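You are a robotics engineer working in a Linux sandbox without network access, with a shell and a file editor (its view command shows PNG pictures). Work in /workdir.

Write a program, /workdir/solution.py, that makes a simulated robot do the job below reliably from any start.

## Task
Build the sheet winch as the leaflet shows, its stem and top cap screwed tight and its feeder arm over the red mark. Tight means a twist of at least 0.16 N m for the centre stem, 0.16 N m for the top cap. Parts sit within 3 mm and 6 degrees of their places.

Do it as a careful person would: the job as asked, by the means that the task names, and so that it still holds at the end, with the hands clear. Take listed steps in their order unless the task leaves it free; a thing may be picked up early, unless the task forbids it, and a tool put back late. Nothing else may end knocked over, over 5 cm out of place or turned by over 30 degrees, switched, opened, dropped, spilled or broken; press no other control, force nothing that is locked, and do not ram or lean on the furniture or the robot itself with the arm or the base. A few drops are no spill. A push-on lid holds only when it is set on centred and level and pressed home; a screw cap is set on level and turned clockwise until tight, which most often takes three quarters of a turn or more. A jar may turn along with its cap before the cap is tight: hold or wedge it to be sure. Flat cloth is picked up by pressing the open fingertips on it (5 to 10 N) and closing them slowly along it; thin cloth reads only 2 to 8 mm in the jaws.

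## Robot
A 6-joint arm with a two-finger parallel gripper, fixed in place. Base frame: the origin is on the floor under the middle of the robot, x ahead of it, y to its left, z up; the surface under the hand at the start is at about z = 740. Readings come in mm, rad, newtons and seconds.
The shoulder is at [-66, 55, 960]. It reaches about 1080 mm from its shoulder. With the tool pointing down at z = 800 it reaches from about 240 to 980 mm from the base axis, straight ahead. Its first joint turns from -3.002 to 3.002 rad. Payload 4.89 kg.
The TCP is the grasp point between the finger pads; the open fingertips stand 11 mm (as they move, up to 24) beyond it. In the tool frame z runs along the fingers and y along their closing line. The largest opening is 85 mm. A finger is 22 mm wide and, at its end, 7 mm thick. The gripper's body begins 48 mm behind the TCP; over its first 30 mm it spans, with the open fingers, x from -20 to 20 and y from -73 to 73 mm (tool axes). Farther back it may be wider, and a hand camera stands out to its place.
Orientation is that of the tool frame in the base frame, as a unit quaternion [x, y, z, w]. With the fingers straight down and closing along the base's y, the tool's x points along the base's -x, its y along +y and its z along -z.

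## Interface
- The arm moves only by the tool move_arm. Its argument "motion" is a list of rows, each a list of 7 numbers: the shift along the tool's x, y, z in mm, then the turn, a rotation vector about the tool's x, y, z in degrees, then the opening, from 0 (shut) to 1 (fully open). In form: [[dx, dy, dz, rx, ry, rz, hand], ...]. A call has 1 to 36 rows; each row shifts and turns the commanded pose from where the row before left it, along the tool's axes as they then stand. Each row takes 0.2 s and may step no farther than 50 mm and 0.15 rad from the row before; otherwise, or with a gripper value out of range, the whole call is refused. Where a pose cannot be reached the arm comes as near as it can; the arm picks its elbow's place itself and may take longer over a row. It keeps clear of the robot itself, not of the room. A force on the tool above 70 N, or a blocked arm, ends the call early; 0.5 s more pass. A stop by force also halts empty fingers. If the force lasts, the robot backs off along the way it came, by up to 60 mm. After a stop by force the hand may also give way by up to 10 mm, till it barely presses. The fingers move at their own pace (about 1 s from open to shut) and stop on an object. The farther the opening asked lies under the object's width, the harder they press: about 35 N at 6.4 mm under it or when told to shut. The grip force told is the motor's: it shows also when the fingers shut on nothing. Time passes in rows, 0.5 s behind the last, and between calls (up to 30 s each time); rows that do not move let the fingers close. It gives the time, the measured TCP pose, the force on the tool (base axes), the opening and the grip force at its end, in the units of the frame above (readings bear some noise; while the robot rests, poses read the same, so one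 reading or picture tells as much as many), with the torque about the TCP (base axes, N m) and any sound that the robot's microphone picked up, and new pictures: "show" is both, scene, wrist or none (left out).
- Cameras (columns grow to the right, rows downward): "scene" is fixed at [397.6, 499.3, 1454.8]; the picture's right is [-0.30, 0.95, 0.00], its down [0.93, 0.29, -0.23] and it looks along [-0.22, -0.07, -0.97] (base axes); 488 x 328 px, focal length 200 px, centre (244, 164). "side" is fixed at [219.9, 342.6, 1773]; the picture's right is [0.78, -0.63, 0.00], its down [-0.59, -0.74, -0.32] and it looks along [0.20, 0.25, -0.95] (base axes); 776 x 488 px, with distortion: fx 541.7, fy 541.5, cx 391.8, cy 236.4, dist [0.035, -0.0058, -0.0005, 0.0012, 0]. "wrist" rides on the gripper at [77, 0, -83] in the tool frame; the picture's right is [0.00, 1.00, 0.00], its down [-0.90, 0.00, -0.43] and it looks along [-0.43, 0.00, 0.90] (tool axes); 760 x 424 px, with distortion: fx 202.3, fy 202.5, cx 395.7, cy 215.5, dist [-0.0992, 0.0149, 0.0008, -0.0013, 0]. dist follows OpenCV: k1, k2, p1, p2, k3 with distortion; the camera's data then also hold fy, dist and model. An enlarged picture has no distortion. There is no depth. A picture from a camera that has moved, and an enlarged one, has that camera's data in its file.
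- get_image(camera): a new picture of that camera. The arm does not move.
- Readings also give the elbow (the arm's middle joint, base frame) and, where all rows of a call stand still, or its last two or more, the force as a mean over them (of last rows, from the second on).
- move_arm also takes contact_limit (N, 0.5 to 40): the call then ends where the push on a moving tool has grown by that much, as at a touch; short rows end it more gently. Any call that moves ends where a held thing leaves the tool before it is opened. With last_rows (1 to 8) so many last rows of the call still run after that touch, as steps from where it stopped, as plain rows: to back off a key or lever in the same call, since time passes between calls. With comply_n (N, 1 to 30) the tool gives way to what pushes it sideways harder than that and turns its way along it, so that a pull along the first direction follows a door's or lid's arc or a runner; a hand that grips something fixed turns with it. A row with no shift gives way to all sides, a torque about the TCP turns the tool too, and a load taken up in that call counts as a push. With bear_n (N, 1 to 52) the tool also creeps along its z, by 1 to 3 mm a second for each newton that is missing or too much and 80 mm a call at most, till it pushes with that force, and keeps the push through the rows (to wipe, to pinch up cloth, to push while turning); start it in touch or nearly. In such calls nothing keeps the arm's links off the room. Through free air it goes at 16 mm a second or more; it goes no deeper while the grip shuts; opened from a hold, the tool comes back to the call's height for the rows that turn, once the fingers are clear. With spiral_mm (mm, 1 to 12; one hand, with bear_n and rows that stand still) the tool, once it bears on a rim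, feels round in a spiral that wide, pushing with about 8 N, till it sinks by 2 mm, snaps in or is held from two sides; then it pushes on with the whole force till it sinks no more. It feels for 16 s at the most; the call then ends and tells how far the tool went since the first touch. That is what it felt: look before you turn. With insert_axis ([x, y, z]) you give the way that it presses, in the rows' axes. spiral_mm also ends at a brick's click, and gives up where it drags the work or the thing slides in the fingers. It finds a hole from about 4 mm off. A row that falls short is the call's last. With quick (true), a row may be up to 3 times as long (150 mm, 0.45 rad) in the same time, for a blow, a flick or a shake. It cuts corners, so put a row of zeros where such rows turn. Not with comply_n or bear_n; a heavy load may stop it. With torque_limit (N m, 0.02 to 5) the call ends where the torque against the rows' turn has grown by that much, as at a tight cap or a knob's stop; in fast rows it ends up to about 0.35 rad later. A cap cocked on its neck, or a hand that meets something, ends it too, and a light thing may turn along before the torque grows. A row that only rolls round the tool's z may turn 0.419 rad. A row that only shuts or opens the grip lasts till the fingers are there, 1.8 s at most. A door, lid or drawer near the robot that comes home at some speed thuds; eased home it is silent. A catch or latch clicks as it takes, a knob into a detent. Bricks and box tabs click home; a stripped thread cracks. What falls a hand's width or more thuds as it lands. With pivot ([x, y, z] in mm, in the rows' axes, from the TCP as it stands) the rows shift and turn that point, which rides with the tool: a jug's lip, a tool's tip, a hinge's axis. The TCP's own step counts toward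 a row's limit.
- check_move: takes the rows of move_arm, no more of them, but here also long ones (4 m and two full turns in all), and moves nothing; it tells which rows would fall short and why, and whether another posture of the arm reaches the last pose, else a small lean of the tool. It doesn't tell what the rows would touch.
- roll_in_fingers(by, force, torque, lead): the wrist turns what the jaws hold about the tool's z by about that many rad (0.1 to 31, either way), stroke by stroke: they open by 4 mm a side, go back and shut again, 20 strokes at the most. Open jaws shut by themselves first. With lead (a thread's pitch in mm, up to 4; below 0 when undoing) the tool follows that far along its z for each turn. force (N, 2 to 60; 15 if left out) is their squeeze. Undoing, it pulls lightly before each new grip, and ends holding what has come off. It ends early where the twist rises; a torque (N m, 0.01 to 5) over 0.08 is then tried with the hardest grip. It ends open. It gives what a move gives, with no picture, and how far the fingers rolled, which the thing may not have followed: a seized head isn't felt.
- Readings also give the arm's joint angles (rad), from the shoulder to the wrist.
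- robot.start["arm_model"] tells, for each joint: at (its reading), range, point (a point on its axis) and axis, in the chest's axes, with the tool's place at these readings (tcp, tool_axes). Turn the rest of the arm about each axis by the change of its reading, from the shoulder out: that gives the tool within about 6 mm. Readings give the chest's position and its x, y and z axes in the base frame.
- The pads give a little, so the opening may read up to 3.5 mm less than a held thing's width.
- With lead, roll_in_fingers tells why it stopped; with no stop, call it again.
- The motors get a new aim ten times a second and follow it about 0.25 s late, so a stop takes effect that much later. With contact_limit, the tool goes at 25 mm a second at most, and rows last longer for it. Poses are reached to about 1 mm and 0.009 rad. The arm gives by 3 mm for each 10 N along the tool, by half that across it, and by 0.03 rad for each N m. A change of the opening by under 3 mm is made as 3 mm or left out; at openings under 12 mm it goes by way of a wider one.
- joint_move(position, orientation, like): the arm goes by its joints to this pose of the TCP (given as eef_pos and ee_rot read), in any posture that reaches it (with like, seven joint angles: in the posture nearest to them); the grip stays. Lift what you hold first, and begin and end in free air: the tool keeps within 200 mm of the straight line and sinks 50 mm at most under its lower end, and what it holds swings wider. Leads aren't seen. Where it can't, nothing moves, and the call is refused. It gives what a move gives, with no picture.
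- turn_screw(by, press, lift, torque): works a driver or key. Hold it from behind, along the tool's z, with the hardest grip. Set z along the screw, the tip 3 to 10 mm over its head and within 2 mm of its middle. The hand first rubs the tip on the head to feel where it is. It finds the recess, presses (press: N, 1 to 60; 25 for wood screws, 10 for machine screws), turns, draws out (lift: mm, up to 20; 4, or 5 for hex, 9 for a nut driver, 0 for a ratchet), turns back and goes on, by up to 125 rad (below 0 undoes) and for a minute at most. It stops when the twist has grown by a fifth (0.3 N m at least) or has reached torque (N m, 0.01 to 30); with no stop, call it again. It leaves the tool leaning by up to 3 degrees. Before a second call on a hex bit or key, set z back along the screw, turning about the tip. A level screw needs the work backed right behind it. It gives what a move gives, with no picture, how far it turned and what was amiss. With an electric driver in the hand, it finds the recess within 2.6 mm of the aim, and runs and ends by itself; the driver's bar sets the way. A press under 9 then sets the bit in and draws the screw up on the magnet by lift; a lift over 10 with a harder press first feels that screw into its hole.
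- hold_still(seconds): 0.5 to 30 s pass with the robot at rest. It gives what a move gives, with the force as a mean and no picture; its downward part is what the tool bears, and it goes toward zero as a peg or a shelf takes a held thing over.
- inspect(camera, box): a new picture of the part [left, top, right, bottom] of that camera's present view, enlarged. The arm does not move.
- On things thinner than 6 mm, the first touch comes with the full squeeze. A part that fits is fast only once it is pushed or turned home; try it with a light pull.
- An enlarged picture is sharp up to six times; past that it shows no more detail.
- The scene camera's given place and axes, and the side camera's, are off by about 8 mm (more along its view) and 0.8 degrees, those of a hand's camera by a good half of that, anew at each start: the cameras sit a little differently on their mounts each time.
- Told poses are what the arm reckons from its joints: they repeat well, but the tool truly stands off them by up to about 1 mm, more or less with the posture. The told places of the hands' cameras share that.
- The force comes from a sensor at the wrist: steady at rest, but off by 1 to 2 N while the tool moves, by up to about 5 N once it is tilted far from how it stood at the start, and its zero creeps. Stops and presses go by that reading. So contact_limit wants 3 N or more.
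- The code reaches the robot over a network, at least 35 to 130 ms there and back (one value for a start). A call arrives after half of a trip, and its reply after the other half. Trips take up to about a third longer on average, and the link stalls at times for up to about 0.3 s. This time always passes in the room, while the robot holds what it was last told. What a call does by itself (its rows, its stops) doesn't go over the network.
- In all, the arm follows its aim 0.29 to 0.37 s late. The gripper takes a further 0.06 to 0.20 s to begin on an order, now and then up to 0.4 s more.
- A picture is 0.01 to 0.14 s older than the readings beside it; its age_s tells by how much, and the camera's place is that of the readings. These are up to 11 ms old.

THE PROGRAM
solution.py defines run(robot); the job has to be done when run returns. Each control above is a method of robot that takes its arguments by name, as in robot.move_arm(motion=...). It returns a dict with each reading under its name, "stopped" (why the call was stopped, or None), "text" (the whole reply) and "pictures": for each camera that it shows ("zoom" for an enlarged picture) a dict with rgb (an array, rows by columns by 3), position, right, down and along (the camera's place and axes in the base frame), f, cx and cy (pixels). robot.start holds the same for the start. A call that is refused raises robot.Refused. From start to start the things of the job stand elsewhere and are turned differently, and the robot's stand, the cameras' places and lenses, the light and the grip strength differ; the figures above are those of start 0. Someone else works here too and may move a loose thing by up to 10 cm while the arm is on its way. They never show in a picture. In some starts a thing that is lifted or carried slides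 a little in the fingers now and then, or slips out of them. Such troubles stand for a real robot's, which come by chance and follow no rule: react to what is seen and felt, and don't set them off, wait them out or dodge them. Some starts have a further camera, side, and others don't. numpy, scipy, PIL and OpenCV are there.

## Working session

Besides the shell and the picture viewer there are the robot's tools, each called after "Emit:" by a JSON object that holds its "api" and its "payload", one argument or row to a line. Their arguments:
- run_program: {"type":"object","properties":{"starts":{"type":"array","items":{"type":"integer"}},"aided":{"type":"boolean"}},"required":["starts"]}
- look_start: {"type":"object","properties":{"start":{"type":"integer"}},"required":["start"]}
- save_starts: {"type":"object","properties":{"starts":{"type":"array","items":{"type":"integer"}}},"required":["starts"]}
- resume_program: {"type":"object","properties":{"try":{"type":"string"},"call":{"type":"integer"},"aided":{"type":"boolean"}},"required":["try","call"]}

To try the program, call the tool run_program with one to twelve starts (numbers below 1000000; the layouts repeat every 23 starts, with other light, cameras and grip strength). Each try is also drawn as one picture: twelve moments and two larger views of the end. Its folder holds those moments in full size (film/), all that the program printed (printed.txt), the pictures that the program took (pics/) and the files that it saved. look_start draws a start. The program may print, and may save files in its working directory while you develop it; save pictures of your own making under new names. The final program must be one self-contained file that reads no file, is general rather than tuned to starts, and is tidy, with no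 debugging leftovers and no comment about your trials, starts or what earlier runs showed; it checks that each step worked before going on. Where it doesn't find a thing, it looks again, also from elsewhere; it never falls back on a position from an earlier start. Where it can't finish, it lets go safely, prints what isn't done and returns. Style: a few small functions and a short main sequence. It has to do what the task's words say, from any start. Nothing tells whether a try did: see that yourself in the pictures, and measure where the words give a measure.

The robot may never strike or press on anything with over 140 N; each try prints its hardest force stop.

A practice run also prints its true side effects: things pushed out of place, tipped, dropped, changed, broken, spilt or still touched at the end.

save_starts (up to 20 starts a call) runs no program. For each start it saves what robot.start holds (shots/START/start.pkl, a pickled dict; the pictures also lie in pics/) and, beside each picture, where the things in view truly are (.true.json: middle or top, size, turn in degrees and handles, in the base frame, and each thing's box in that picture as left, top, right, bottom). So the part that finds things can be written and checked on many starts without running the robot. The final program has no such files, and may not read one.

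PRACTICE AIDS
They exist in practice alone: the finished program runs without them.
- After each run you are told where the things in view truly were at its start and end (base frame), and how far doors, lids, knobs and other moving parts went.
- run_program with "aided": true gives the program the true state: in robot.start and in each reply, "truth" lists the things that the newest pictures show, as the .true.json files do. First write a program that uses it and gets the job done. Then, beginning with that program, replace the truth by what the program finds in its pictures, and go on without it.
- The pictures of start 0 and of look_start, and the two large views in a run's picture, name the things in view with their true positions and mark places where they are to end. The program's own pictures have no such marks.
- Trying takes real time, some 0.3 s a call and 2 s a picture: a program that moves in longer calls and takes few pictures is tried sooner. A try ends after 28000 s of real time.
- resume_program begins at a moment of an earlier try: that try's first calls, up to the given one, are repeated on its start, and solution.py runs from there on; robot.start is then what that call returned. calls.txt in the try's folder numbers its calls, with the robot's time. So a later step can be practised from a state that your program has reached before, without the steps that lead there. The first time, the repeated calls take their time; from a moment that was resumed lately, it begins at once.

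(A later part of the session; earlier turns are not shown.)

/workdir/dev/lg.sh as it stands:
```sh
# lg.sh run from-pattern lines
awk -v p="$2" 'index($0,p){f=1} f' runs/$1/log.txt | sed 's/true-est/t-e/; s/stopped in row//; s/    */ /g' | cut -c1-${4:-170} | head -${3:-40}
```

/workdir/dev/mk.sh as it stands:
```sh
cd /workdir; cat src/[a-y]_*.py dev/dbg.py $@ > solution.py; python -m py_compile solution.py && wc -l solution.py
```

```bash
cd /workdir && for d in runs/01[4-7]_*; do echo "$d $(tail -1 $d/log.txt | cut -c1-40) $(stat -c %y $d/log.txt | cut -c12-19) slips $(grep -c 'left the tool\|slipped' $d/log.txt) troubles $(grep -c TROUBLE $d/log.txt)"; done; nproc; free -g | head -2
```

```text
runs/014_start1   slips  troubles 
runs/014_start10   slips  troubles 
runs/014_start11   slips  troubles 
runs/014_start2   slips  troubles 
runs/014_start3   slips  troubles 
runs/014_start4   slips  troubles 
runs/014_start5   slips  troubles 
runs/014_start6   slips  troubles 
runs/014_start7   slips  troubles 
runs/014_start8   slips  troubles 
runs/014_start9   slips  troubles 
runs/015_start0 [  200   341] end 0 19:38:50 slips 0 troubles 0
runs/015_start1 [  185   350] end 0 19:37:43 slips 0 troubles 0
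runs/015_start10 [  210   385] end 0 19:38:17 slips 0 troubles 0
runs/015_start11 [  195   345] end 0 19:37:34 slips 1 troubles 1
runs/015_start2 [  163   329] end 0 19:37:54 slips 0 troubles 0
runs/015_start3 [  186   362] end 0 19:38:31 slips 0 troubles 0
runs/015_start4 [  205   372] end 0 19:38:44 slips 0 troubles 0
runs/015_start5 [  188   331] end 0 19:38:36 slips 0 troubles 0
runs/015_start7 [  196   363] end 0 19:37:55 slips 0 troubles 0
runs/015_start9 [  179   335] end 0 19:38:08 slips 0 troubles 0
runs/016_start0 [  559   817] end 0 19:54:04 slips 0 troubles 1
runs/016_start1 [  571   884] end 0 19:54:41 slips 0 troubles 0
runs/016_start2 [  541   793] end 0 19:53:44 slips 0 troubles 0
runs/016_start3 [  580   894] end 0 19:54:47 slips 0 troubles 1
runs/016_start4 [  547   888] end 0 19:54:46 slips 0 troubles 1
runs/016_start5 [  540   830] end 0 19:53:45 slips 2 troubles 3
runs/016_start7 [  464   699] end 0 19:52:07 slips 0 troubles 4
runs/016_start9 [  563   835] end 0 19:54:26 slips 0 troubles 0
runs/017_start0 [  950  1500] end 7 21:22:15 slips 0 troubles 12
runs/017_start3 [  936  1533] end 5 21:22:46 slips 0 troubles 12
runs/017_start9 [  321   551] end 0 21:06:26 slips 0 troubles 17
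2
               total        used        free      shared  buff/cache   available
Mem:               3           0           3           0           0           3tail: cannot open 'runs/014_start1/log.txt' for reading: No such file or directory
stat: cannot statx 'runs/014_start1/log.txt': No such file or directory
grep: runs/014_start1/log.txt: No such file or directory
grep: runs/014_start1/log.txt: No such file or directory
tail: cannot open 'runs/014_start10/log.txt' for reading: No such file or directory
stat: cannot statx 'runs/014_start10/log.txt': No such file or directory
grep: runs/014_start10/log.txt: No such file or directory
grep: runs/014_start10/log.txt: No such file or directory
tail: cannot open 'runs/014_start11/log.txt' for reading: No such file or directory
stat: cannot statx 'runs/014_start11/log.txt': No such file or directory
grep: runs/014_start11/log.txt: No such file or directory
grep: runs/014_start11/log.txt: No such file or directory
tail: cannot open 'runs/014_start2/log.txt' for reading: No such file or directory
stat: cannot statx 'runs/014_start2/log.txt': No such file or directory
grep: runs/014_start2/log.txt: No such file or directory
grep: runs/014_start2/log.txt: No such file or directory
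tail: cannot open 'runs/014_start3/log.txt' for reading: No such file or directory
stat: cannot statx 'runs/014_start3/log.txt': No such file or directory
grep: runs/014_start3/log.txt: No such file or directory
grep: runs/014_start3/log.txt: No such file or directory
tail: cannot open 'runs/014_start4/log.txt' for reading: No such file or directory
stat: cannot statx 'runs/014_start4/log.txt': No such file or directory
grep: runs/014_start4/log.txt: No such file or directory
grep: runs/014_start4/log.txt: No such file or directory
tail: cannot open 'runs/014_start5/log.txt' for reading: No such file or directory
stat: cannot statx 'runs/014_start5/log.txt': No such file or directory
grep: runs/014_start5/log.txt: No such file or directory
grep: runs/014_start5/log.txt: No such file or directory
tail: cannot open 'runs/014_start6/log.txt' for reading: No such file or directory
stat: cannot statx 'runs/014_start6/log.txt': No such file or directory
grep: runs/014_start6/log.txt: No such file or directory
grep: runs/014_start6/log.txt: No such file or directory
tail: cannot open 'runs/014_start7/log.txt' for reading: No such file or directory
stat: cannot statx 'runs/014_start7/log.txt': No such file or directory
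grep: runs/014_start7/log.txt: No such file or directory
grep: runs/014_start7/log.txt: No such file or directory
tail: cannot open 'runs/014_start8/log.txt' for reading: No such file or directory
stat: cannot statx 'runs/014_start8/log.txt': No such file or directory
grep: runs/014_start8/log.txt: No such file or directory
grep: runs/014_start8/log.txt: No such file or directory
tail: cannot open 'runs/014_start9/log.txt' for reading: No such file or directory
stat: cannot statx 'runs/014_start9/log.txt': No such file or directory
grep: runs/014_start9/log.txt: No such file or directory
grep: runs/014_start9/log.txt: No such file or directory
```

```bash
cd /workdir && sh dev/lg.sh 019_start1 "[  554" 30 200; echo; sh dev/lg.sh 019_start4 "[  927" 30 200; grep -h "ident" runs/019_start[1457]/log.txt | awk '{ for(i=1;i<=NF;i++) if ($i ~ /^[01]\.[0-9][0-9]$/) {s=$i; break}; if (s>0.2 && s<0.7) print }' | cut -c1-170 | head -40
```

```text
[  554 923] in hand: moved [-0.6 -0.2  0.5] slant -48.3 share 0.51/0.51 t-e [ 0.3 -0.8  0.6] tilt 1 yaw 67.0 z [921.0, 940.0]
[  554 923] READY top cap
[  562 934] TUMBLED at [608.9 320.7 804.7] tilt 96
[  572 966] ident top cap exp [482. 496. 882.] 0.07 tilt 1 t-e [ 546.6 -629.3 -3.2] tilt 90 yaw 115.0 z [731.0, 793.0] (19s)
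[  609  1005] survey
[  618  1046] ident top cap any [542. 527. 740.] 0.00 (29s)
[  639  1099] ident top cap any [468. 426. 740.] 0.15 tilt 99 t-e [ 381.8 -494.7 -1.3] tilt 90 yaw 115.0 z [731.0, 793.0] (35s)
[  665  1139] ident top cap any [849. 634. 740.] 0.00 tilt 90 t-e [  43.3 -675.1 -0.1] tilt 90 yaw 115.0 z [731.0, 793.0] (18s)
[  689  1199] ident top cap any [418. 496. 747.] 0.16 tilt 1 t-e [ 551.  -630.1 1.4] tilt 90 yaw 115.0 z [731.0, 793.0] (39s)
[  713  1261] ident top cap any [481. 559. 747.] 0.00 (42s)
[  736  1300] ident top cap any [482. 432. 747.] 0.11 tilt 90 t-e [ 378.5 -500.5 -0.1] tilt 90 yaw 115.0 z [731.0, 793.0] (21s)
[  759  1356] ident top cap any [545. 496. 747.] 0.00 (38s)
[  782  1396] ident top cap any [482. 496. 891.] 0.04 tilt 0 t-e [ 548.4 -629.6 0.9] tilt 90 yaw 115.0 z [731.0, 793.0] (22s)
[  820  1439] survey
[  828  1475] ident top cap any [462. 564. 740.] 0.00 (29s)
[  850  1520] ident top cap any [440. 538. 740.] 0.00 (30s)
[  874  1557] ident top cap any [586. 930. 740.] 0.00 (23s)
[  898  1601] ident top cap any [573. 492. 740.] 0.00 (32s)
[  935  1636] survey
[  943  1664] ident top cap any [422. 489. 740.] 0.00 (18s)
[  966  1719] ident top cap any [478. 569. 740.] 0.00 (37s)
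[  966  1719] !! TROUBLE the top cap was not found
[  992  1760] ident top cap exp [482. 496. 882.] 0.06 tilt 1 t-e [ 547.  -629.2 -2.5] tilt 90 yaw 115.0 z [731.0, 793.0] (19s)
[ 1030  1796] survey
[ 1037  1828] ident top cap any [548. 521. 740.] 0.00 (24s)
[ 1058  1869] ident top cap any [466. 425. 740.] 0.09 tilt 90 t-e [ 386.6 -491.7 -0.1] tilt 90 yaw 115.0 z [731.0, 793.0] (26s)
[ 1083  1907] ident top cap any [849. 634. 740.] 0.00 tilt 90 t-e [  23.6 -685.6 -0.1] tilt 90 yaw 115.0 z [731.0, 793.0] (19s)
[ 1108  1953] ident top cap any [418. 496. 747.] 0.16 tilt 1 t-e [ 550.3 -629.6 -2.7] tilt 90 yaw 115.0 z [731.0, 793.0] (28s)
[ 1131  1994] ident top cap any [481. 559. 747.] 0.00 (24s)
[ 1154  2049] ident top cap any [482. 432. 747.] 0.15 tilt 97 t-e [ 379.1 -496.2 -1.1] tilt 90 yaw 115.0 z [731.0, 793.0] (40s)

[  927  1548] in hand: moved [ 1.4 -0.3 -2.7] slant -46.0 share 0.45/0.48 t-e [ 2.4 -0.1 -1.4] tilt 180 yaw -170.0 z [921.0, 941.0]
[  927  1548] READY bearing
[  935  1556] TUMBLED at [317.7 351.1 799.7] tilt 109
[  944  1572] ident bearing any [307. 401. 740.] 0.89 tilt 2 t-e [ 0.1  1.  -0.7] tilt 0 yaw 131.0 z [740.0, 760.0] (6s)
[  944  1572] == 15 top cap
[  956  1583] ident top cap exp [471. 223. 740.] 1.24 tilt 180 t-e [-0.5  0.6 -0.6] tilt 180 yaw -150.0 z [740.0, 759.0] (0s)
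[  975  1600] picked slant -142.0 tool 37.8 open 58 w 44.0 roll -0.04 grasp [ -7.6 1.7 -10. ] score 0.90 t-e [-0.7  0.7 -0.6] tilt 180 yaw -150.0 z [740.0, 759.0]
[  975  1600] !! TROUBLE another way
[  975  1601] in hand: moved [ 0.2 -0.2  0. ] slant -142.3 share 0.93/0.94 t-e [-0.7  0.2 -0.4] tilt 180 yaw -150.0 z [775.0, 794.0]
[  980  1607] stop:  9: touch F [-1.1  0.8  1.4] z 769.0 w 44.0 
[  981  1607] released z 769.0 tilt 180 F [-1.3  0.9  0.8]
[  981  1607] laid down
[  990  1616] ident top cap exp [566. 249. 740.] 1.26 tilt 180 t-e [-1.2  1.1 -0.6] tilt 180 yaw -166.0 z [740.0, 759.0] (0s)
[ 1006  1640] picked slant 141.8 tool -38.3 open 58 w 44.0 roll 0.02 grasp [ 8.6 -2.8 -8.9] score 0.65 t-e [-1.3  0.7 -0.6] tilt 180 yaw -166.0 z [740.0, 759.0]
[ 1006  1640] !! TROUBLE another way
[ 1006  1642] in hand: moved [-0.7 -0.3  0.2] slant 141.1 share 0.81/0.81 t-e [-1.5 -0.1 -0.9] tilt 180 yaw -165.0 z [775.0, 794.0]
[ 1014  1656] stop:  9: touch F [-0.7  2.6  1.6] z 770.0 w 44.0 
[ 1016  1657] released z 770.0 tilt 90 F [-1.1  2.3  1. ]
[ 1016  1657] laid down
[ 1025  1668] ident top cap exp [566. 249. 740.] 1.21 tilt 90 t-e [-1. 1.2 -0.1] tilt 90 yaw -30.0 z [737.0, 787.0] (0s)
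[ 1040  1684] picked slant -44.8 tool 45.2 open 58 w 43.6 roll 2.11 grasp [ 9.8 -3.7 27.6] score 0.67 t-e [-1.2  1.1 -0.2] tilt 90 yaw -30.0 z [737.0, 787.0]
[ 1045  1694] in hand: moved [-2.2  0.2  1.3] slant -45.0 share 0.61/0.61 t-e [-1.7  1.4 -0.3] tilt 1 yaw 123.0 z [920.0, 940.0]
[ 1045  1694] READY top cap
[ 1055  1708] TUMBLED at [366.1 342.7 807.2] tilt 111
[ 1063  1715] stop:  F [-0.8 -0.1  0.6] z 948.9 w 85.2 ['heard: thud']
[ 1068  1764] ident top cap exp [411. 494. 882.] 0.00 tilt 90 t-e [-904.6  868.4 -897.1] tilt 90 yaw 109.0 z [-4.0, 49.0] (41s)
[ 1106  1803] survey
[ 1115  1830] ident top cap any [478. 516. 740.] 0.00 (17s)
[ 1133  1870] ident top cap any [403. 423. 740.] 0.00 (26s)
[ 1155  1911] ident top cap any [476. 357. 740.] 0.00 tilt 90 t-e [-946.7 1051.3 -740.1] tilt 90 yaw 109.0 z [-4.0, 49.0] (26s)
```

```bash
cd /workdir && sh dev/mk.sh
```

```text
1504 solution.py
```

Emit:
{"api": "run_program", "payload": {
  "starts": [23,24,25,26,27,28,29,30,31,32,33,34],
  "aided": true
}}

```text
start 23: the program ran to its end; ended at 1068 s after 497 calls; force stops 0; side effects: none; picture: runs/023_start23/film.png
truly, at the start (base frame, mm): gear pin middle [430.0, 892.0, 754.0], turned -103.0 degrees; winch gear middle [230.0, 557.0, 747.0], turned -134.0 degrees; gear pin middle [352.0, 535.0, 754.0], turned 144.0 degrees; winch gear middle [322.0, 776.0, 747.0], turned -45.0 degrees; main shaft middle [266.0, 921.0, 807.0], turned -36.0 degrees; drum washer middle [243.0, 729.0, 756.0], turned -36.0 degrees; roller bearing middle [178.0, 837.0, 750.0], turned -171.0 degrees; roller bearing middle [191.0, 621.0, 750.0], turned 74.0 degrees; bearing spacer middle [96.0, 905.0, 746.0], turned 125.0 degrees; ribbed drum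 middle [615.0, 323.0, 795.0], turned -33.0 degrees; lower jaw middle [501.0, 470.0, 744.0], turned -175.0 degrees; stripper ring middle [644.0, 524.0, 743.0], turned -140.0 degrees; upper jaw middle [481.0, 818.0, 745.0], turned -38.0 degrees; feeder arm middle [379.0, 400.0, 744.0], turned 132.0 degrees; centre stem middle [245.0, 812.0, 760.0], turned 145.0 degrees; top cap middle [309.0, 495.0, 749.0], turned -178.0 degrees
truly, at the end (base frame, mm): gear pin middle [395.0, 651.0, 766.0], turned -28.0 degrees; winch gear middle [395.0, 651.0, 769.0], turned 152.0 degrees; gear pin middle [354.0, 692.0, 766.0], turned -133.0 degrees; winch gear middle [354.0, 692.0, 769.0], turned -30.0 degrees; main shaft middle [375.0, 672.0, 837.0], turned -49.0 degrees; drum washer middle [375.0, 671.0, 790.0], turned -53.0 degrees; roller bearing middle [374.0, 671.0, 834.0], turned 169.0 degrees; roller bearing middle [375.0, 672.0, 802.0], turned 65.0 degrees; bearing spacer middle [374.0, 672.0, 818.0], turned 95.0 degrees; ribbed drum middle [374.0, 671.0, 818.0], turned -4.0 degrees; lower jaw middle [374.0, 671.0, 854.0], turned -159.0 degrees; stripper ring middle [375.0, 671.0, 861.0], turned -111.0 degrees; upper jaw middle [374.0, 671.0, 869.0], turned -38.0 degrees; feeder arm middle [367.0, 665.0, 867.0], turned -45.0 degrees; centre stem middle [375.0, 672.0, 825.0], turned 28.0 degrees; top cap middle [375.0, 672.0, 892.0], turned -172.0 degrees
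The winch is built.
end 16

start 24: the program ran to its end; ended at 1084 s after 506 calls; force stops 0; side effects: none; picture: runs/023_start24/film.png
truly, at the start (base frame, mm): gear pin middle [432.0, 598.0, 754.0], turned 60.0 degrees; winch gear middle [309.0, 403.0, 747.0], turned 104.0 degrees; gear pin middle [309.0, 605.0, 754.0], turned -97.0 degrees; winch gear middle [370.0, 441.0, 747.0], turned 71.0 degrees; main shaft middle [347.0, 770.0, 807.0], turned -69.0 degrees; drum washer middle [341.0, 545.0, 756.0], turned -37.0 degrees; roller bearing middle [250.0, 699.0, 750.0], turned -46.0 degrees; roller bearing middle [265.0, 578.0, 750.0], turned -56.0 degrees; bearing spacer middle [198.0, 554.0, 746.0], turned 49.0 degrees; ribbed drum middle [908.0, 442.0, 795.0], turned -15.0 degrees; lower jaw middle [658.0, 303.0, 744.0], turned -153.0 degrees; stripper ring middle [587.0, 210.0, 743.0], turned 91.0 degrees; upper jaw middle [474.0, 283.0, 745.0], turned -75.0 degrees; feeder arm middle [597.0, 560.0, 744.0], turned 7.0 degrees; centre stem middle [353.0, 917.0, 760.0], turned -37.0 degrees; top cap middle [431.0, 366.0, 749.0], turned 49.0 degrees
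truly, at the end (base frame, mm): gear pin middle [502.0, 474.0, 766.0], turned -30.0 degrees; winch gear middle [460.0, 515.0, 769.0], turned 45.0 degrees; gear pin middle [460.0, 516.0, 766.0], turned 158.0 degrees; winch gear middle [502.0, 474.0, 769.0], turned 14.0 degrees; main shaft middle [480.0, 496.0, 837.0], turned -97.0 degrees; drum washer middle [481.0, 494.0, 790.0], turned -48.0 degrees; roller bearing middle [481.0, 495.0, 802.0], turned -73.0 degrees; roller bearing middle [481.0, 495.0, 834.0], turned -82.0 degrees; bearing spacer middle [481.0, 495.0, 818.0], turned 21.0 degrees; ribbed drum middle [481.0, 495.0, 818.0], turned 0.0 degrees; lower jaw middle [480.0, 495.0, 854.0], turned -124.0 degrees; stripper ring middle [480.0, 495.0, 861.0], turned 121.0 degrees; upper jaw middle [480.0, 495.0, 869.0], turned -61.0 degrees; feeder arm middle [473.0, 488.0, 867.0], turned -45.0 degrees; centre stem middle [481.0, 495.0, 825.0], turned -17.0 degrees; top cap middle [481.0, 495.0, 892.0], turned 68.0 degrees
The winch is built.
end 16

start 25: the program ran to its end; ended at 1216 s after 574 calls; force stops 0; side effects: none; picture: runs/023_start25/film.png
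truly, at the start (base frame, mm): gear pin middle [430.0, 691.0, 754.0], turned 13.0 degrees; winch gear middle [449.0, 362.0, 747.0], turned 73.0 degrees; gear pin middle [411.0, 480.0, 754.0], turned 51.0 degrees; winch gear middle [237.0, 603.0, 747.0], turned -34.0 degrees; main shaft middle [431.0, 853.0, 807.0], turned -61.0 degrees; drum washer middle [339.0, 633.0, 756.0], turned -40.0 degrees; roller bearing middle [284.0, 528.0, 750.0], turned 179.0 degrees; roller bearing middle [284.0, 812.0, 750.0], turned 27.0 degrees; bearing spacer middle [367.0, 710.0, 746.0], turned 175.0 degrees; ribbed drum middle [861.0, 457.0, 795.0], turned 23.0 degrees; lower jaw middle [328.0, 450.0, 744.0], turned 43.0 degrees; stripper ring middle [572.0, 437.0, 743.0], turned -106.0 degrees; upper jaw middle [632.0, 601.0, 745.0], turned -83.0 degrees; feeder arm middle [522.0, 293.0, 744.0], turned -149.0 degrees; centre stem middle [158.0, 764.0, 760.0], turned 116.0 degrees; top cap middle [778.0, 287.0, 749.0], turned 71.0 degrees
truly, at the end (base frame, mm): gear pin middle [460.0, 586.0, 766.0], turned -76.0 degrees; winch gear middle [460.0, 586.0, 769.0], turned 163.0 degrees; gear pin middle [501.0, 545.0, 766.0], turned -25.0 degrees; winch gear middle [501.0, 545.0, 769.0], turned -120.0 degrees; main shaft middle [481.0, 566.0, 837.0], turned -76.0 degrees; drum washer middle [481.0, 566.0, 790.0], turned -55.0 degrees; roller bearing middle [481.0, 566.0, 802.0], turned -176.0 degrees; roller bearing middle [481.0, 566.0, 834.0], turned 0.0 degrees; bearing spacer middle [481.0, 566.0, 818.0], turned 154.0 degrees; ribbed drum middle [480.0, 566.0, 818.0], turned 37.0 degrees; lower jaw middle [480.0, 565.0, 854.0], turned 43.0 degrees; upper jaw middle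 [480.0, 565.0, 869.0], turned -83.0 degrees; feeder arm middle [473.0, 559.0, 867.0], turned -47.0 degrees; centre stem middle [481.0, 566.0, 825.0], turned -151.0 degrees; top cap middle [481.0, 566.0, 892.0], turned 105.0 degrees; washer rest middle [339.0, 633.0, 747.0], turned -40.0 degrees
The winch is built.
end 16

start 26: the program ran to its end; ended at 1201 s after 582 calls; force stops 0; side effects: none; picture: runs/023_start26/film.png
truly, at the start (base frame, mm): gear pin middle [518.0, 464.0, 754.0], turned -133.0 degrees; winch gear middle [259.0, 939.0, 747.0], turned -18.0 degrees; gear pin middle [287.0, 794.0, 754.0], turned -76.0 degrees; winch gear middle [177.0, 486.0, 747.0], turned 35.0 degrees; main shaft middle [192.0, 696.0, 807.0], turned -50.0 degrees; drum washer middle [174.0, 575.0, 756.0], turned -70.0 degrees; roller bearing middle [95.0, 549.0, 750.0], turned 62.0 degrees; roller bearing middle [6.0, 624.0, 750.0], turned 127.0 degrees; bearing spacer middle [485.0, 557.0, 746.0], turned -28.0 degrees; ribbed drum middle [719.0, 317.0, 795.0], turned -140.0 degrees; lower jaw middle [583.0, 207.0, 744.0], turned 100.0 degrees; stripper ring middle [570.0, 58.0, 743.0], turned -148.0 degrees; upper jaw middle [498.0, 322.0, 745.0], turned 76.0 degrees; feeder arm middle [250.0, 516.0, 748.0], turned -120.0 degrees; centre stem middle [69.0, 860.0, 760.0], turned -65.0 degrees; top cap middle [361.0, 672.0, 749.0], turned -33.0 degrees
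truly, at the end (base frame, mm): gear pin middle [361.0, 474.0, 767.0], turned 169.0 degrees; winch gear middle [319.0, 517.0, 769.0], turned 28.0 degrees; gear pin middle [319.0, 516.0, 766.0], turned -9.0 degrees; winch gear middle [361.0, 474.0, 769.0], turned -39.0 degrees; main shaft middle [339.0, 495.0, 837.0], turned -64.0 degrees; drum washer middle [339.0, 495.0, 790.0], turned -83.0 degrees; roller bearing middle [340.0, 495.0, 802.0], turned 34.0 degrees; roller bearing middle [340.0, 495.0, 834.0], turned 83.0 degrees; bearing spacer middle [339.0, 495.0, 818.0], turned -28.0 degrees; ribbed drum middle [340.0, 495.0, 818.0], turned -110.0 degrees; lower jaw middle [340.0, 496.0, 854.0], turned 143.0 degrees; stripper ring middle [340.0, 496.0, 861.0], turned -87.0 degrees; upper jaw middle [340.0, 495.0, 869.0], turned 103.0 degrees; feeder arm middle [333.0, 488.0, 867.0], turned -45.0 degrees; centre stem middle [339.0, 495.0, 825.0], turned 150.0 degrees; top cap middle [339.0, 495.0, 892.0], turned -40.0 degrees
The winch is built.
end 16

start 27: the program ran to its end; ended at 1198 s after 569 calls; force stops 0; side effects: none; picture: runs/023_start27/film.png
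truly, at the start (base frame, mm): gear pin middle [574.0, 576.0, 754.0], turned -103.0 degrees; winch gear middle [571.0, 379.0, 747.0], turned 121.0 degrees; gear pin middle [208.0, 747.0, 754.0], turned 18.0 degrees; winch gear middle [322.0, 631.0, 747.0], turned -28.0 degrees; main shaft middle [371.0, 771.0, 807.0], turned -57.0 degrees; drum washer middle [238.0, 617.0, 756.0], turned -10.0 degrees; roller bearing middle [158.0, 478.0, 750.0], turned -115.0 degrees; roller bearing middle [511.0, 643.0, 750.0], turned -26.0 degrees; bearing spacer middle [117.0, 656.0, 746.0], turned 146.0 degrees; ribbed drum middle [723.0, 283.0, 795.0], turned 50.0 degrees; lower jaw middle [536.0, 130.0, 744.0], turned 16.0 degrees; stripper ring middle [676.0, 118.0, 743.0], turned -121.0 degrees; upper jaw middle [260.0, 407.0, 745.0], turned -45.0 degrees; feeder arm middle [481.0, 342.0, 744.0], turned -159.0 degrees; centre stem middle [124.0, 772.0, 760.0], turned -91.0 degrees; top cap middle [744.0, 412.0, 749.0], turned -171.0 degrees
truly, at the end (base frame, mm): gear pin middle [389.0, 516.0, 766.0], turned -14.0 degrees; winch gear middle [390.0, 516.0, 769.0], turned 78.0 degrees; gear pin middle [431.0, 474.0, 766.0], turned 32.0 degrees; winch gear middle [431.0, 475.0, 769.0], turned 31.0 degrees; main shaft middle [410.0, 495.0, 837.0], turned -73.0 degrees; drum washer middle [410.0, 495.0, 790.0], turned -30.0 degrees; roller bearing middle [410.0, 495.0, 802.0], turned -132.0 degrees; roller bearing middle [410.0, 495.0, 834.0], turned -31.0 degrees; bearing spacer middle [411.0, 495.0, 818.0], turned 117.0 degrees; ribbed drum middle [410.0, 494.0, 818.0], turned 86.0 degrees; lower jaw middle [410.0, 495.0, 854.0], turned 57.0 degrees; stripper ring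 middle [410.0, 495.0, 861.0], turned -78.0 degrees; upper jaw middle [410.0, 495.0, 869.0], turned -47.0 degrees; feeder arm middle [403.0, 487.0, 867.0], turned -46.0 degrees; centre stem middle [410.0, 495.0, 825.0], turned -86.0 degrees; top cap middle [410.0, 495.0, 892.0], turned -136.0 degrees
The winch is built.
end 16

start 28: the program ran to its end; ended at 1817 s after 244 calls; force stops 0; side effects: none; picture: runs/023_start28/film.png
truly, at the start (base frame, mm): gear pin middle [455.0, 597.0, 754.0], turned -99.0 degrees; winch gear middle [208.0, 983.0, 747.0], turned 121.0 degrees; gear pin middle [265.0, 777.0, 754.0], turned -93.0 degrees; winch gear middle [5.0, 869.0, 747.0], turned 134.0 degrees; main shaft middle [252.0, 890.0, 807.0], turned -50.0 degrees; drum washer middle [232.0, 703.0, 756.0], turned -42.0 degrees; roller bearing middle [45.0, 790.0, 750.0], turned -41.0 degrees; roller bearing middle [81.0, 515.0, 750.0], turned -52.0 degrees; bearing spacer middle [110.0, 664.0, 746.0], turned 155.0 degrees; ribbed drum middle [629.0, 455.0, 795.0], turned 111.0 degrees; lower jaw middle [398.0, 293.0, 744.0], turned -2.0 degrees; stripper ring middle [538.0, 233.0, 743.0], turned -6.0 degrees; upper jaw middle [263.0, 419.0, 745.0], turned 28.0 degrees; feeder arm middle [518.0, 389.0, 744.0], turned -59.0 degrees; centre stem middle [13.0, 953.0, 760.0], turned -130.0 degrees; top cap middle [436.0, 689.0, 749.0], turned -66.0 degrees
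truly, at the end (base frame, mm): gear pin middle [283.0, 622.0, 766.0], turned -23.0 degrees; winch gear middle [283.0, 622.0, 769.0], turned 150.0 degrees; gear pin middle [325.0, 580.0, 766.0], turned -33.0 degrees; winch gear middle [326.0, 580.0, 769.0], turned 164.0 degrees; main shaft middle [252.0, 890.0, 807.0], turned -50.0 degrees; drum washer middle [232.0, 703.0, 756.0], turned -42.0 degrees; roller bearing middle [45.0, 790.0, 750.0], turned -41.0 degrees; roller bearing middle [81.0, 515.0, 750.0], turned -52.0 degrees; bearing spacer middle [110.0, 664.0, 746.0], turned 155.0 degrees; ribbed drum middle [629.0, 455.0, 795.0], turned 111.0 degrees; lower jaw middle [398.0, 293.0, 744.0], turned -2.0 degrees; stripper ring middle [538.0, 233.0, 743.0], turned -6.0 degrees; upper jaw middle [263.0, 419.0, 745.0], turned 28.0 degrees; feeder arm middle [518.0, 389.0, 744.0], turned -59.0 degrees; centre stem middle [304.0, 601.0, 825.0], turned 141.0 degrees; top cap middle [436.0, 689.0, 749.0], turned -66.0 degrees
Stopped: the centre stem could not be fitted. Not fitted: centre stem, main shaft, drum washer, bearing, red spacer, bearing, drum, lower jaw, stripper ring, upper jaw, feeder arm, top cap.
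end 4

start 29: the program ran to its end; ended at 1121 s after 532 calls; force stops 0; side effects: none; picture: runs/023_start29/film.png
truly, at the start (base frame, mm): gear pin middle [602.0, 446.0, 754.0], turned -10.0 degrees; winch gear middle [461.0, 490.0, 747.0], turned 132.0 degrees; gear pin middle [254.0, 675.0, 754.0], turned -38.0 degrees; winch gear middle [285.0, 543.0, 747.0], turned 25.0 degrees; main shaft middle [244.0, 841.0, 807.0], turned -51.0 degrees; drum washer middle [224.0, 581.0, 756.0], turned -70.0 degrees; roller bearing middle [119.0, 854.0, 750.0], turned -154.0 degrees; roller bearing middle [108.0, 758.0, 750.0], turned 111.0 degrees; bearing spacer middle [126.0, 565.0, 746.0], turned 108.0 degrees; ribbed drum middle [809.0, 532.0, 795.0], turned -72.0 degrees; lower jaw middle [521.0, 362.0, 744.0], turned 162.0 degrees; stripper ring middle [704.0, 356.0, 743.0], turned 99.0 degrees; upper jaw middle [543.0, 638.0, 745.0], turned -92.0 degrees; feeder arm middle [423.0, 789.0, 744.0], turned -11.0 degrees; centre stem middle [29.0, 904.0, 760.0], turned 118.0 degrees; top cap middle [345.0, 437.0, 749.0], turned 121.0 degrees
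truly, at the end (base frame, mm): gear pin middle [396.0, 580.0, 766.0], turned 49.0 degrees; winch gear middle [354.0, 622.0, 769.0], turned -153.0 degrees; gear pin middle [354.0, 622.0, 766.0], turned 22.0 degrees; winch gear middle [396.0, 581.0, 769.0], turned 85.0 degrees; main shaft middle [375.0, 601.0, 837.0], turned -64.0 degrees; drum washer middle [375.0, 601.0, 790.0], turned -85.0 degrees; roller bearing middle [374.0, 601.0, 802.0], turned 174.0 degrees; roller bearing middle [374.0, 601.0, 834.0], turned 91.0 degrees; bearing spacer middle [374.0, 601.0, 818.0], turned 91.0 degrees; ribbed drum middle [374.0, 601.0, 818.0], turned -48.0 degrees; lower jaw middle [374.0, 600.0, 854.0], turned -171.0 degrees; stripper ring middle [374.0, 601.0, 861.0], turned 127.0 degrees; upper jaw middle [374.0, 600.0, 869.0], turned -80.0 degrees; feeder arm middle [367.0, 594.0, 867.0], turned -46.0 degrees; centre stem middle [375.0, 601.0, 825.0], turned -141.0 degrees; top cap middle [375.0, 601.0, 892.0], turned 143.0 degrees
The winch is built.
end 16

start 30: the program ran to its end; ended at 1020 s after 476 calls; force stops 0; side effects: none; picture: runs/023_start30/film.png
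truly, at the start (base frame, mm): gear pin middle [485.0, 656.0, 754.0], turned -155.0 degrees; winch gear middle [307.0, 443.0, 747.0], turned -44.0 degrees; gear pin middle [256.0, 400.0, 754.0], turned -52.0 degrees; winch gear middle [142.0, 438.0, 747.0], turned 59.0 degrees; main shaft middle [355.0, 720.0, 807.0], turned -44.0 degrees; drum washer middle [263.0, 522.0, 756.0], turned -54.0 degrees; roller bearing middle [111.0, 740.0, 750.0], turned -55.0 degrees; roller bearing middle [358.0, 907.0, 750.0], turned -84.0 degrees; bearing spacer middle [434.0, 754.0, 746.0], turned -151.0 degrees; ribbed drum middle [836.0, 328.0, 795.0], turned -116.0 degrees; lower jaw middle [582.0, 138.0, 744.0], turned 6.0 degrees; stripper ring middle [545.0, 299.0, 743.0], turned -55.0 degrees; upper jaw middle [369.0, 340.0, 745.0], turned 6.0 degrees; feeder arm middle [473.0, 234.0, 744.0], turned 64.0 degrees; centre stem middle [312.0, 544.0, 760.0], turned 25.0 degrees; top cap middle [608.0, 474.0, 749.0], turned -88.0 degrees
truly, at the end (base frame, mm): gear pin middle [425.0, 480.0, 766.0], turned 145.0 degrees; winch gear middle [424.0, 480.0, 769.0], turned 16.0 degrees; gear pin middle [466.0, 438.0, 766.0], turned -142.0 degrees; winch gear middle [467.0, 438.0, 769.0], turned -17.0 degrees; main shaft middle [445.0, 459.0, 837.0], turned -59.0 degrees; drum washer middle [445.0, 459.0, 790.0], turned -69.0 degrees; roller bearing middle [445.0, 460.0, 802.0], turned -87.0 degrees; roller bearing middle [445.0, 460.0, 834.0], turned -102.0 degrees; bearing spacer middle [445.0, 460.0, 818.0], turned -166.0 degrees; ribbed drum middle [445.0, 459.0, 818.0], turned -100.0 degrees; lower jaw middle [445.0, 459.0, 854.0], turned 49.0 degrees; stripper ring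 middle [445.0, 459.0, 861.0], turned -40.0 degrees; upper jaw middle [445.0, 459.0, 869.0], turned 19.0 degrees; feeder arm middle [439.0, 453.0, 867.0], turned -45.0 degrees; centre stem middle [445.0, 460.0, 825.0], turned 42.0 degrees; top cap middle [445.0, 460.0, 892.0], turned -68.0 degrees
The winch is built.
end 16

start 31: the program ran to its end; ended at 1058 s after 491 calls; force stops 0; side effects: none; picture: runs/023_start31/film.png
truly, at the start (base frame, mm): gear pin middle [268.0, 606.0, 754.0], turned 60.0 degrees; winch gear middle [319.0, 582.0, 747.0], turned -9.0 degrees; gear pin middle [522.0, 604.0, 754.0], turned -167.0 degrees; winch gear middle [210.0, 616.0, 747.0], turned -126.0 degrees; main shaft middle [405.0, 666.0, 807.0], turned -51.0 degrees; drum washer middle [332.0, 506.0, 756.0], turned -49.0 degrees; roller bearing middle [443.0, 795.0, 750.0], turned -74.0 degrees; roller bearing middle [192.0, 799.0, 750.0], turned 86.0 degrees; bearing spacer middle [208.0, 423.0, 746.0], turned 128.0 degrees; ribbed drum middle [859.0, 264.0, 795.0], turned 8.0 degrees; lower jaw middle [346.0, 355.0, 744.0], turned 26.0 degrees; stripper ring middle [668.0, 243.0, 743.0], turned 65.0 degrees; upper jaw middle [686.0, 434.0, 745.0], turned 136.0 degrees; feeder arm middle [606.0, 57.0, 744.0], turned -178.0 degrees; centre stem middle [499.0, 532.0, 762.0], turned 77.0 degrees; top cap middle [575.0, 550.0, 749.0], turned -158.0 degrees
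truly, at the end (base frame, mm): gear pin middle [502.0, 403.0, 766.0], turned -46.0 degrees; winch gear middle [502.0, 403.0, 769.0], turned -85.0 degrees; gear pin middle [459.0, 445.0, 766.0], turned 118.0 degrees; winch gear middle [460.0, 445.0, 769.0], turned 143.0 degrees; main shaft middle [481.0, 424.0, 837.0], turned -67.0 degrees; drum washer middle [481.0, 424.0, 790.0], turned -44.0 degrees; roller bearing middle [481.0, 424.0, 802.0], turned -94.0 degrees; roller bearing middle [481.0, 424.0, 834.0], turned 53.0 degrees; bearing spacer middle [481.0, 425.0, 818.0], turned 112.0 degrees; ribbed drum middle [480.0, 424.0, 818.0], turned 34.0 degrees; lower jaw middle [481.0, 424.0, 854.0], turned 23.0 degrees; stripper ring middle [481.0, 424.0, 861.0], turned 93.0 degrees; upper jaw middle [480.0, 423.0, 869.0], turned 150.0 degrees; feeder arm middle [474.0, 417.0, 867.0], turned -46.0 degrees; centre stem middle [481.0, 424.0, 825.0], turned 19.0 degrees; top cap middle [481.0, 424.0, 892.0], turned -153.0 degrees
The winch is built.
end 16

start 32: the program ran to its end; ended at 1308 s after 564 calls; force stops 0; side effects: none; picture: runs/023_start32/film.png
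truly, at the start (base frame, mm): gear pin middle [672.0, 548.0, 754.0], turned 113.0 degrees; winch gear middle [634.0, 401.0, 747.0], turned -109.0 degrees; gear pin middle [741.0, 206.0, 754.0], turned 7.0 degrees; winch gear middle [582.0, 496.0, 747.0], turned -170.0 degrees; main shaft middle [715.0, 367.0, 807.0], turned -82.0 degrees; drum washer middle [535.0, 262.0, 756.0], turned -71.0 degrees; roller bearing middle [750.0, 574.0, 750.0], turned 54.0 degrees; roller bearing middle [616.0, 330.0, 750.0], turned -165.0 degrees; bearing spacer middle [433.0, 59.0, 746.0], turned 118.0 degrees; ribbed drum middle [818.0, -253.0, 795.0], turned 115.0 degrees; lower jaw middle [556.0, -87.0, 744.0], turned 50.0 degrees; stripper ring middle [574.0, -233.0, 743.0], turned -99.0 degrees; upper jaw middle [399.0, -283.0, 745.0], turned -17.0 degrees; feeder arm middle [649.0, 47.0, 748.0], turned 97.0 degrees; centre stem middle [580.0, 421.0, 760.0], turned -69.0 degrees; top cap middle [459.0, -20.0, 749.0], turned 52.0 degrees
truly, at the end (base frame, mm): gear pin middle [590.0, 81.0, 766.0], turned -7.0 degrees; winch gear middle [589.0, 80.0, 769.0], turned -138.0 degrees; gear pin middle [590.0, 139.0, 766.0], turned 83.0 degrees; winch gear middle [589.0, 139.0, 769.0], turned -140.0 degrees; main shaft middle [591.0, 110.0, 837.0], turned -97.0 degrees; drum washer middle [590.0, 110.0, 790.0], turned -109.0 degrees; roller bearing middle [590.0, 110.0, 834.0], turned 24.0 degrees; roller bearing middle [590.0, 110.0, 802.0], turned 175.0 degrees; bearing spacer middle [590.0, 110.0, 818.0], turned 133.0 degrees; ribbed drum middle [589.0, 110.0, 818.0], turned 144.0 degrees; lower jaw middle [588.0, 110.0, 854.0], turned 78.0 degrees; stripper ring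 middle [589.0, 110.0, 861.0], turned -71.0 degrees; upper jaw middle [589.0, 110.0, 869.0], turned 42.0 degrees; feeder arm middle [580.0, 110.0, 867.0], turned -92.0 degrees; centre stem middle [590.0, 110.0, 825.0], turned -153.0 degrees; top cap middle [590.0, 110.0, 892.0], turned 73.0 degrees
The winch is built.
end 16

start 33: the program ran to its end; ended at 1267 s after 602 calls; force stops 0; side effects: none; picture: runs/023_start33/film.png
truly, at the start (base frame, mm): gear pin middle [474.0, 782.0, 754.0], turned -58.0 degrees; winch gear middle [396.0, 831.0, 747.0], turned -63.0 degrees; gear pin middle [515.0, 773.0, 754.0], turned 33.0 degrees; winch gear middle [550.0, 707.0, 747.0], turned 31.0 degrees; main shaft middle [330.0, 802.0, 807.0], turned -49.0 degrees; drum washer middle [295.0, 708.0, 756.0], turned -39.0 degrees; roller bearing middle [95.0, 731.0, 750.0], turned 31.0 degrees; roller bearing middle [143.0, 856.0, 750.0], turned 79.0 degrees; bearing spacer middle [309.0, 579.0, 746.0], turned -8.0 degrees; ribbed drum middle [884.0, 475.0, 795.0], turned 92.0 degrees; lower jaw middle [750.0, 340.0, 744.0], turned -132.0 degrees; stripper ring middle [607.0, 540.0, 743.0], turned 39.0 degrees; upper jaw middle [341.0, 411.0, 745.0], turned -17.0 degrees; feeder arm middle [622.0, 630.0, 744.0], turned -142.0 degrees; centre stem middle [230.0, 634.0, 760.0], turned -96.0 degrees; top cap middle [550.0, 376.0, 749.0], turned -151.0 degrees
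truly, at the end (base frame, mm): gear pin middle [425.0, 622.0, 766.0], turned 134.0 degrees; winch gear middle [467.0, 580.0, 769.0], turned -19.0 degrees; gear pin middle [466.0, 580.0, 766.0], turned -12.0 degrees; winch gear middle [424.0, 622.0, 769.0], turned 90.0 degrees; main shaft middle [445.0, 601.0, 837.0], turned -61.0 degrees; drum washer middle [445.0, 601.0, 790.0], turned -49.0 degrees; roller bearing middle [446.0, 601.0, 834.0], turned -1.0 degrees; roller bearing middle [446.0, 601.0, 802.0], turned 48.0 degrees; bearing spacer middle [446.0, 601.0, 818.0], turned -9.0 degrees; ribbed drum middle [446.0, 601.0, 818.0], turned 121.0 degrees; lower jaw middle [446.0, 601.0, 854.0], turned -104.0 degrees; stripper ring middle [446.0, 601.0, 861.0], turned 54.0 degrees; upper jaw middle [446.0, 600.0, 869.0], turned -4.0 degrees; feeder arm middle [438.0, 594.0, 867.0], turned -45.0 degrees; centre stem middle [445.0, 601.0, 825.0], turned 161.0 degrees; top cap middle [445.0, 601.0, 892.0], turned -114.0 degrees
The winch is built.
end 16

start 34: the program ran to its end; ended at 1063 s after 492 calls; force stops 0; side effects: none; picture: runs/023_start34/film.png
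truly, at the start (base frame, mm): gear pin middle [666.0, 518.0, 754.0], turned 114.0 degrees; winch gear middle [748.0, 486.0, 747.0], turned 146.0 degrees; gear pin middle [454.0, 942.0, 754.0], turned 82.0 degrees; winch gear middle [551.0, 586.0, 747.0], turned 35.0 degrees; main shaft middle [398.0, 773.0, 807.0], turned -46.0 degrees; drum washer middle [334.0, 541.0, 756.0], turned -56.0 degrees; roller bearing middle [182.0, 802.0, 750.0], turned 38.0 degrees; roller bearing middle [227.0, 575.0, 750.0], turned 62.0 degrees; bearing spacer middle [292.0, 650.0, 746.0], turned 80.0 degrees; ribbed drum middle [793.0, 358.0, 795.0], turned 134.0 degrees; lower jaw middle [637.0, 458.0, 744.0], turned 134.0 degrees; stripper ring middle [894.0, 424.0, 743.0], turned 171.0 degrees; upper jaw middle [627.0, 303.0, 745.0], turned -132.0 degrees; feeder arm middle [632.0, 147.0, 744.0], turned -179.0 degrees; centre stem middle [574.0, 636.0, 760.0], turned -133.0 degrees; top cap middle [502.0, 277.0, 749.0], turned -137.0 degrees
truly, at the end (base frame, mm): gear pin middle [460.0, 516.0, 766.0], turned 39.0 degrees; winch gear middle [502.0, 473.0, 769.0], turned 101.0 degrees; gear pin middle [502.0, 474.0, 766.0], turned 141.0 degrees; winch gear middle [460.0, 515.0, 769.0], turned -25.0 degrees; main shaft middle [480.0, 495.0, 837.0], turned -61.0 degrees; drum washer middle [480.0, 495.0, 790.0], turned -72.0 degrees; roller bearing middle [481.0, 495.0, 802.0], turned 2.0 degrees; roller bearing middle [481.0, 495.0, 834.0], turned 46.0 degrees; bearing spacer middle [481.0, 495.0, 818.0], turned 67.0 degrees; ribbed drum middle [481.0, 495.0, 818.0], turned 162.0 degrees; lower jaw middle [480.0, 495.0, 854.0], turned 147.0 degrees; stripper ring middle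 [481.0, 495.0, 861.0], turned -176.0 degrees; upper jaw middle [481.0, 495.0, 869.0], turned -104.0 degrees; feeder arm middle [473.0, 488.0, 867.0], turned -46.0 degrees; centre stem middle [481.0, 495.0, 825.0], turned -136.0 degrees; top cap middle [481.0, 495.0, 892.0], turned -116.0 degrees
The winch is built.
end 16
```

```bash
cd /workdir; sh dev/lg.sh 023_start28 "== 4" 40 210; for s in 23 24 25 26 27 29 30 31 32 33 34; do echo "## $s $(tail -1 runs/023_start$s/log.txt)"; awk '/==/{p=$0} /TROUBLE|dragged|laid|survey|refresh/{print substr(p,14,20) " | " $0}' runs/023_start$s/log.txt | tail -n +2 | cut -c1-130; done
```

```text
[  265 676] == 4 centre stem
[  274 688] ident centre stem exp [ 14. 953. 740.] 1.43 tilt 97 t-e [-1. 0.2  0.5] tilt 96 yaw -130.0 z [722.0, 798.0] (0s)
[  291 705] picked slant -53.1 tool 43.5 open 40.4 w 26.6 roll 2.45 grasp [-15.3 0.1  75.6] score 0.86 t-e [-1.2  0.3  0.4] tilt 96 yaw -130.0 z [722.0, 798.0]
[  296 719] in hand: moved [-0. 0.9  0. ] slant -53.4 share 0.70/0.70 t-e [-0.9  0.1 -0.4] tilt 0 yaw 141.0 z [799.0, 925.0]
[  302 727] stop:  8: touch F [ 0.7 -2.3 -2.8] z 842.6 w 26.6 
[  303 729] released z 842.6 tilt 0 F [ 1.1 -3.2  0.1]
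[  315 744] ident centre stem exp [305. 601. 762.] 0.73 tilt 0 t-e [-0.6 -0. 0.1] tilt 0 yaw 141.0 z [767.0, 893.0] (0s)
[  322 829] roll: fingers rolled: 18.326 | strokes: 7
[  389 906] roll: fingers rolled: 8.168 | strokes: 7
[  455 974] roll: fingers rolled: 13.788 | strokes: 5
[  518  1021] roll: fingers rolled: 3.316 | strokes: 4 | stopped: it turns too hard, or the strokes slip, at about 0.27 N m
[  557  1021] stop: it turns too hard, or the strokes slip, at about 0.27 N m F [-0.1 -0.9  0. ] z 885.7 w 41.8 
[  557  1021] !! TROUBLE the centre stem did not turn tight
[  565  1080] ident centre stem exp [305. 601. 767.] 0.66 tilt 0 t-e [-0.5  0.3 -0.3] tilt 0 yaw 141.0 z [762.0, 888.0] (46s)
[  605  1146] roll: fingers rolled: 2.793 | strokes: 4 | stopped: it turns too hard, or the strokes slip, at about 0.25 N m
[  636  1146] stop: it turns too hard, or the strokes slip, at about 0.25 N m F [ 0.1 -0.5 -0.1] z 886.1 w 41.8 
[  636  1206] roll: fingers rolled: 7.645 | strokes: 7
[  696  1279] roll: fingers rolled: 13.788 | strokes: 5
[  760  1345] roll: fingers rolled: 7.435 | strokes: 7
[  827  1345] !! TROUBLE the centre stem did not turn tight
[  835  1357] ident centre stem exp [304. 601. 762.] 0.78 tilt 0 t-e [-0.6  0.1 -0.4] tilt 0 yaw 141.0 z [762.0, 888.0] (0s)
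[  842  1400] roll: fingers rolled: 2.793 | strokes: 4 | stopped: it turns too hard, or the strokes slip, at about 0.24 N m
[  873  1400] stop: it turns too hard, or the strokes slip, at about 0.24 N m F [-0.6 -1.2 -0.2] z 886.1 w 41.8 
[  873  1468] roll: fingers rolled: 7.645 | strokes: 7
[  932  1538] roll: fingers rolled: 13.788 | strokes: 5
[  997  1611] roll: fingers rolled: 7.418 | strokes: 7
[ 1063  1611] !! TROUBLE the centre stem did not turn tight
[ 1072  1623] ident centre stem exp [305. 601. 762.] 0.88 tilt 0 t-e [-0.6  0.1 -0.3] tilt 0 yaw 141.0 z [762.0, 888.0] (0s)
[ 1079  1662] roll: fingers rolled: 2.775 | strokes: 4 | stopped: it turns too hard, or the strokes slip, at about 0.24 N m
[ 1110  1662] stop: it turns too hard, or the strokes slip, at about 0.24 N m F [-0.4 -0.5 -0.1] z 885.7 w 41.8 
[ 1110  1714] roll: fingers rolled: 8.901 | strokes: 8
[ 1170  1790] roll: fingers rolled: 11.31 | strokes: 8
[ 1252  1836] roll: fingers rolled: 13.788 | strokes: 5
[ 1315  1836] !! TROUBLE the centre stem did not turn tight
[ 1327  1847] ident centre stem exp [305. 601. 762.] 0.82 tilt 0 t-e [-0.5  0.2 -0.5] tilt 0 yaw 141.0 z [762.0, 888.0] (0s)
[ 1334  1906] roll: fingers rolled: 10.036 | strokes: 8
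[ 1405  1932] roll: fingers rolled: 2.094 | strokes: 4 | stopped: it turns too hard, or the strokes slip, at about 0.25 N m
[ 1435  1932] stop: it turns too hard, or the strokes slip, at about 0.25 N m F [ 0.  -0.6  0.3] z 886.7 w 41.8 
[ 1435  2007] roll: fingers rolled: 8.901 | strokes: 8
[ 1495  2090] roll: fingers rolled: 11.31 | strokes: 8
## 23 [ 1068  1792] end 16
## 24 [ 1084  1842] end 16
 == 4 centre stem | [  284   691]   dragged centre stem tool 32.6 F [ 2.1 -0.8  0.6]
## 25 [ 1216  2096] end 16
 == 2 gear | [  183   564] !! TROUBLE the gear is not where it was
 == 4 centre stem | [  307   742] !! TROUBLE the centre stem has to be taken another way
 == 4 centre stem | [  316   760]   laid down
## 26 [ 1201  2070] end 16
## 27 [ 1198  2104] end 16
 == 6 drum washer | [  513  1032] !! TROUBLE the arm was stopped on its way
 == 6 drum washer | [  537  1064] !! TROUBLE the fingers did not get hold of the drum washer
 == 10 drum | [  824  1521] !! TROUBLE the arm was stopped on its way
## 29 [ 1120  1865] end 16
 == 4 centre stem | [  282   668] !! TROUBLE the centre stem has to be taken another way
 == 4 centre stem | [  292   688]   laid down
 == 10 drum | [  734  1291] !! TROUBLE the drum is not where it was
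## 30 [ 1020  1826] end 16
## 31 [ 1058  1868] end 16
## 32 [ 1308  2140] end 16
 == 3 gear | [  258   646] !! TROUBLE the gear is not where it was
 == 6 drum washer | [  646  1155] !! TROUBLE the fingers did not get hold of the drum washer
 == 6 drum washer | [  674  1187] !! TROUBLE the fingers did not get hold of the drum washer
## 33 [ 1267  2108] end 16
 == 1 gear pin | [  156   488] !! TROUBLE the arm was stopped on its way
 == 1 gear pin | [  211   590]   survey
 == 1 gear pin | [  245   635] !! TROUBLE the gear pin has to be taken another way
 == 1 gear pin | [  255   651]   laid down
## 34 [ 1063  1823] end 16
```

```bash
cd /workdir && for s in 23 24 25 26 27 29 30 31 32 33 34; do echo "## $s"; grep "roll:" runs/023_start$s/log.txt | sed 's/  */ /g; s/fingers rolled://' | cut -c1-150; done; grep -h "too hard" runs/0[12]*/log.txt runs/0*/printed.txt | grep -v start28 | wc -l;  grep -l "too hard" runs/0[12]*/log.txt runs/0*/printed.txt
```

```text
## 23
[ 320 808] roll:  18.326 | strokes: 7
[ 387 832] roll:  0.314 | strokes: 2 | stopped: the twist at the wrist rose to the torque asked for
[ 968 1748] roll:  18.326 | strokes: 7
[ 1036 1782] roll:  0.314 | strokes: 2 | stopped: the twist at the wrist rose to the torque asked for
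## 24
[ 357 871] roll:  18.326 | strokes: 7
[ 422 894] roll:  0.314 | strokes: 2 | stopped: the twist at the wrist rose to the torque asked for
[ 984 1796] roll:  18.326 | strokes: 7
[ 1052 1832] roll:  0.314 | strokes: 2 | stopped: the twist at the wrist rose to the torque asked for
## 25
[ 386 933] roll:  18.326 | strokes: 7
[ 453 955] roll:  0.401 | strokes: 2 | stopped: the twist at the wrist rose to the torque asked for
[ 1115 2029] roll:  18.326 | strokes: 7
[ 1184 2086] roll:  0.314 | strokes: 2 | stopped: the twist at the wrist rose to the torque asked for
## 26
[ 342 860] roll:  18.326 | strokes: 7
[ 410 884] roll:  0.628 | strokes: 2 | stopped: the twist at the wrist rose to the torque asked for
[ 1099 2002] roll:  18.326 | strokes: 7
[ 1168 2059] roll:  0.14 | strokes: 2 | stopped: the twist at the wrist rose to the torque asked for
## 27
[ 332 871] roll:  18.326 | strokes: 7
[ 398 896] roll:  0.314 | strokes: 2 | stopped: the twist at the wrist rose to the torque asked for
[ 1096 2039] roll:  18.326 | strokes: 7
[ 1166 2093] roll:  0.314 | strokes: 2 | stopped: the twist at the wrist rose to the torque asked for
## 29
[ 342 829] roll:  18.326 | strokes: 7
[ 409 854] roll:  0.855 | strokes: 2 | stopped: the twist at the wrist rose to the torque asked for
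[ 1020 1807] roll:  18.326 | strokes: 7
[ 1088 1853] roll:  0.314 | strokes: 2 | stopped: the twist at the wrist rose to the torque asked for
## 30
[ 306 825] roll:  18.326 | strokes: 7
[ 372 852] roll:  0.332 | strokes: 2 | stopped: the twist at the wrist rose to the torque asked for
[ 922 1780] roll:  18.326 | strokes: 7
[ 988 1816] roll:  0.157 | strokes: 2 | stopped: the twist at the wrist rose to the torque asked for
## 31
[ 328 865] roll:  18.326 | strokes: 7
[ 394 889] roll:  0.314 | strokes: 2 | stopped: the twist at the wrist rose to the torque asked for
[ 956 1818] roll:  18.326 | strokes: 7
[ 1025 1858] roll:  0.314 | strokes: 2 | stopped: the twist at the wrist rose to the torque asked for
## 32
[ 365 882] roll:  18.326 | strokes: 7
[ 431 969] roll:  12.147 | strokes: 8
[ 513 1011] roll:  4.922 | strokes: 4 | stopped: the twist at the wrist rose to the torque asked for
[ 1207 2074] roll:  18.326 | strokes: 7
[ 1276 2128] roll:  0.314 | strokes: 2 | stopped: the twist at the wrist rose to the torque asked for
## 33
[ 454 987] roll:  18.326 | strokes: 7
[ 520 1026] roll:  3.334 | strokes: 4 | stopped: it turns too hard, or the strokes slip, at about 0.25 N m
[ 558 1042] roll:  0.0 | strokes: 2 | stopped: the twist at the wrist rose to the torque asked for
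[ 1167 2046] roll:  18.326 | strokes: 7
[ 1235 2096] roll:  0.157 | strokes: 2 | stopped: the twist at the wrist rose to the torque asked for
## 34
[ 328 832] roll:  18.326 | strokes: 7
[ 394 856] roll:  0.332 | strokes: 2 | stopped: the twist at the wrist rose to the torque asked for
[ 964 1776] roll:  18.326 | strokes: 7
[ 1031 1814] roll:  0.175 | strokes: 2 | stopped: the twist at the wrist rose to the torque asked for
16
runs/023_start28/log.txt
runs/023_start33/log.txt
```

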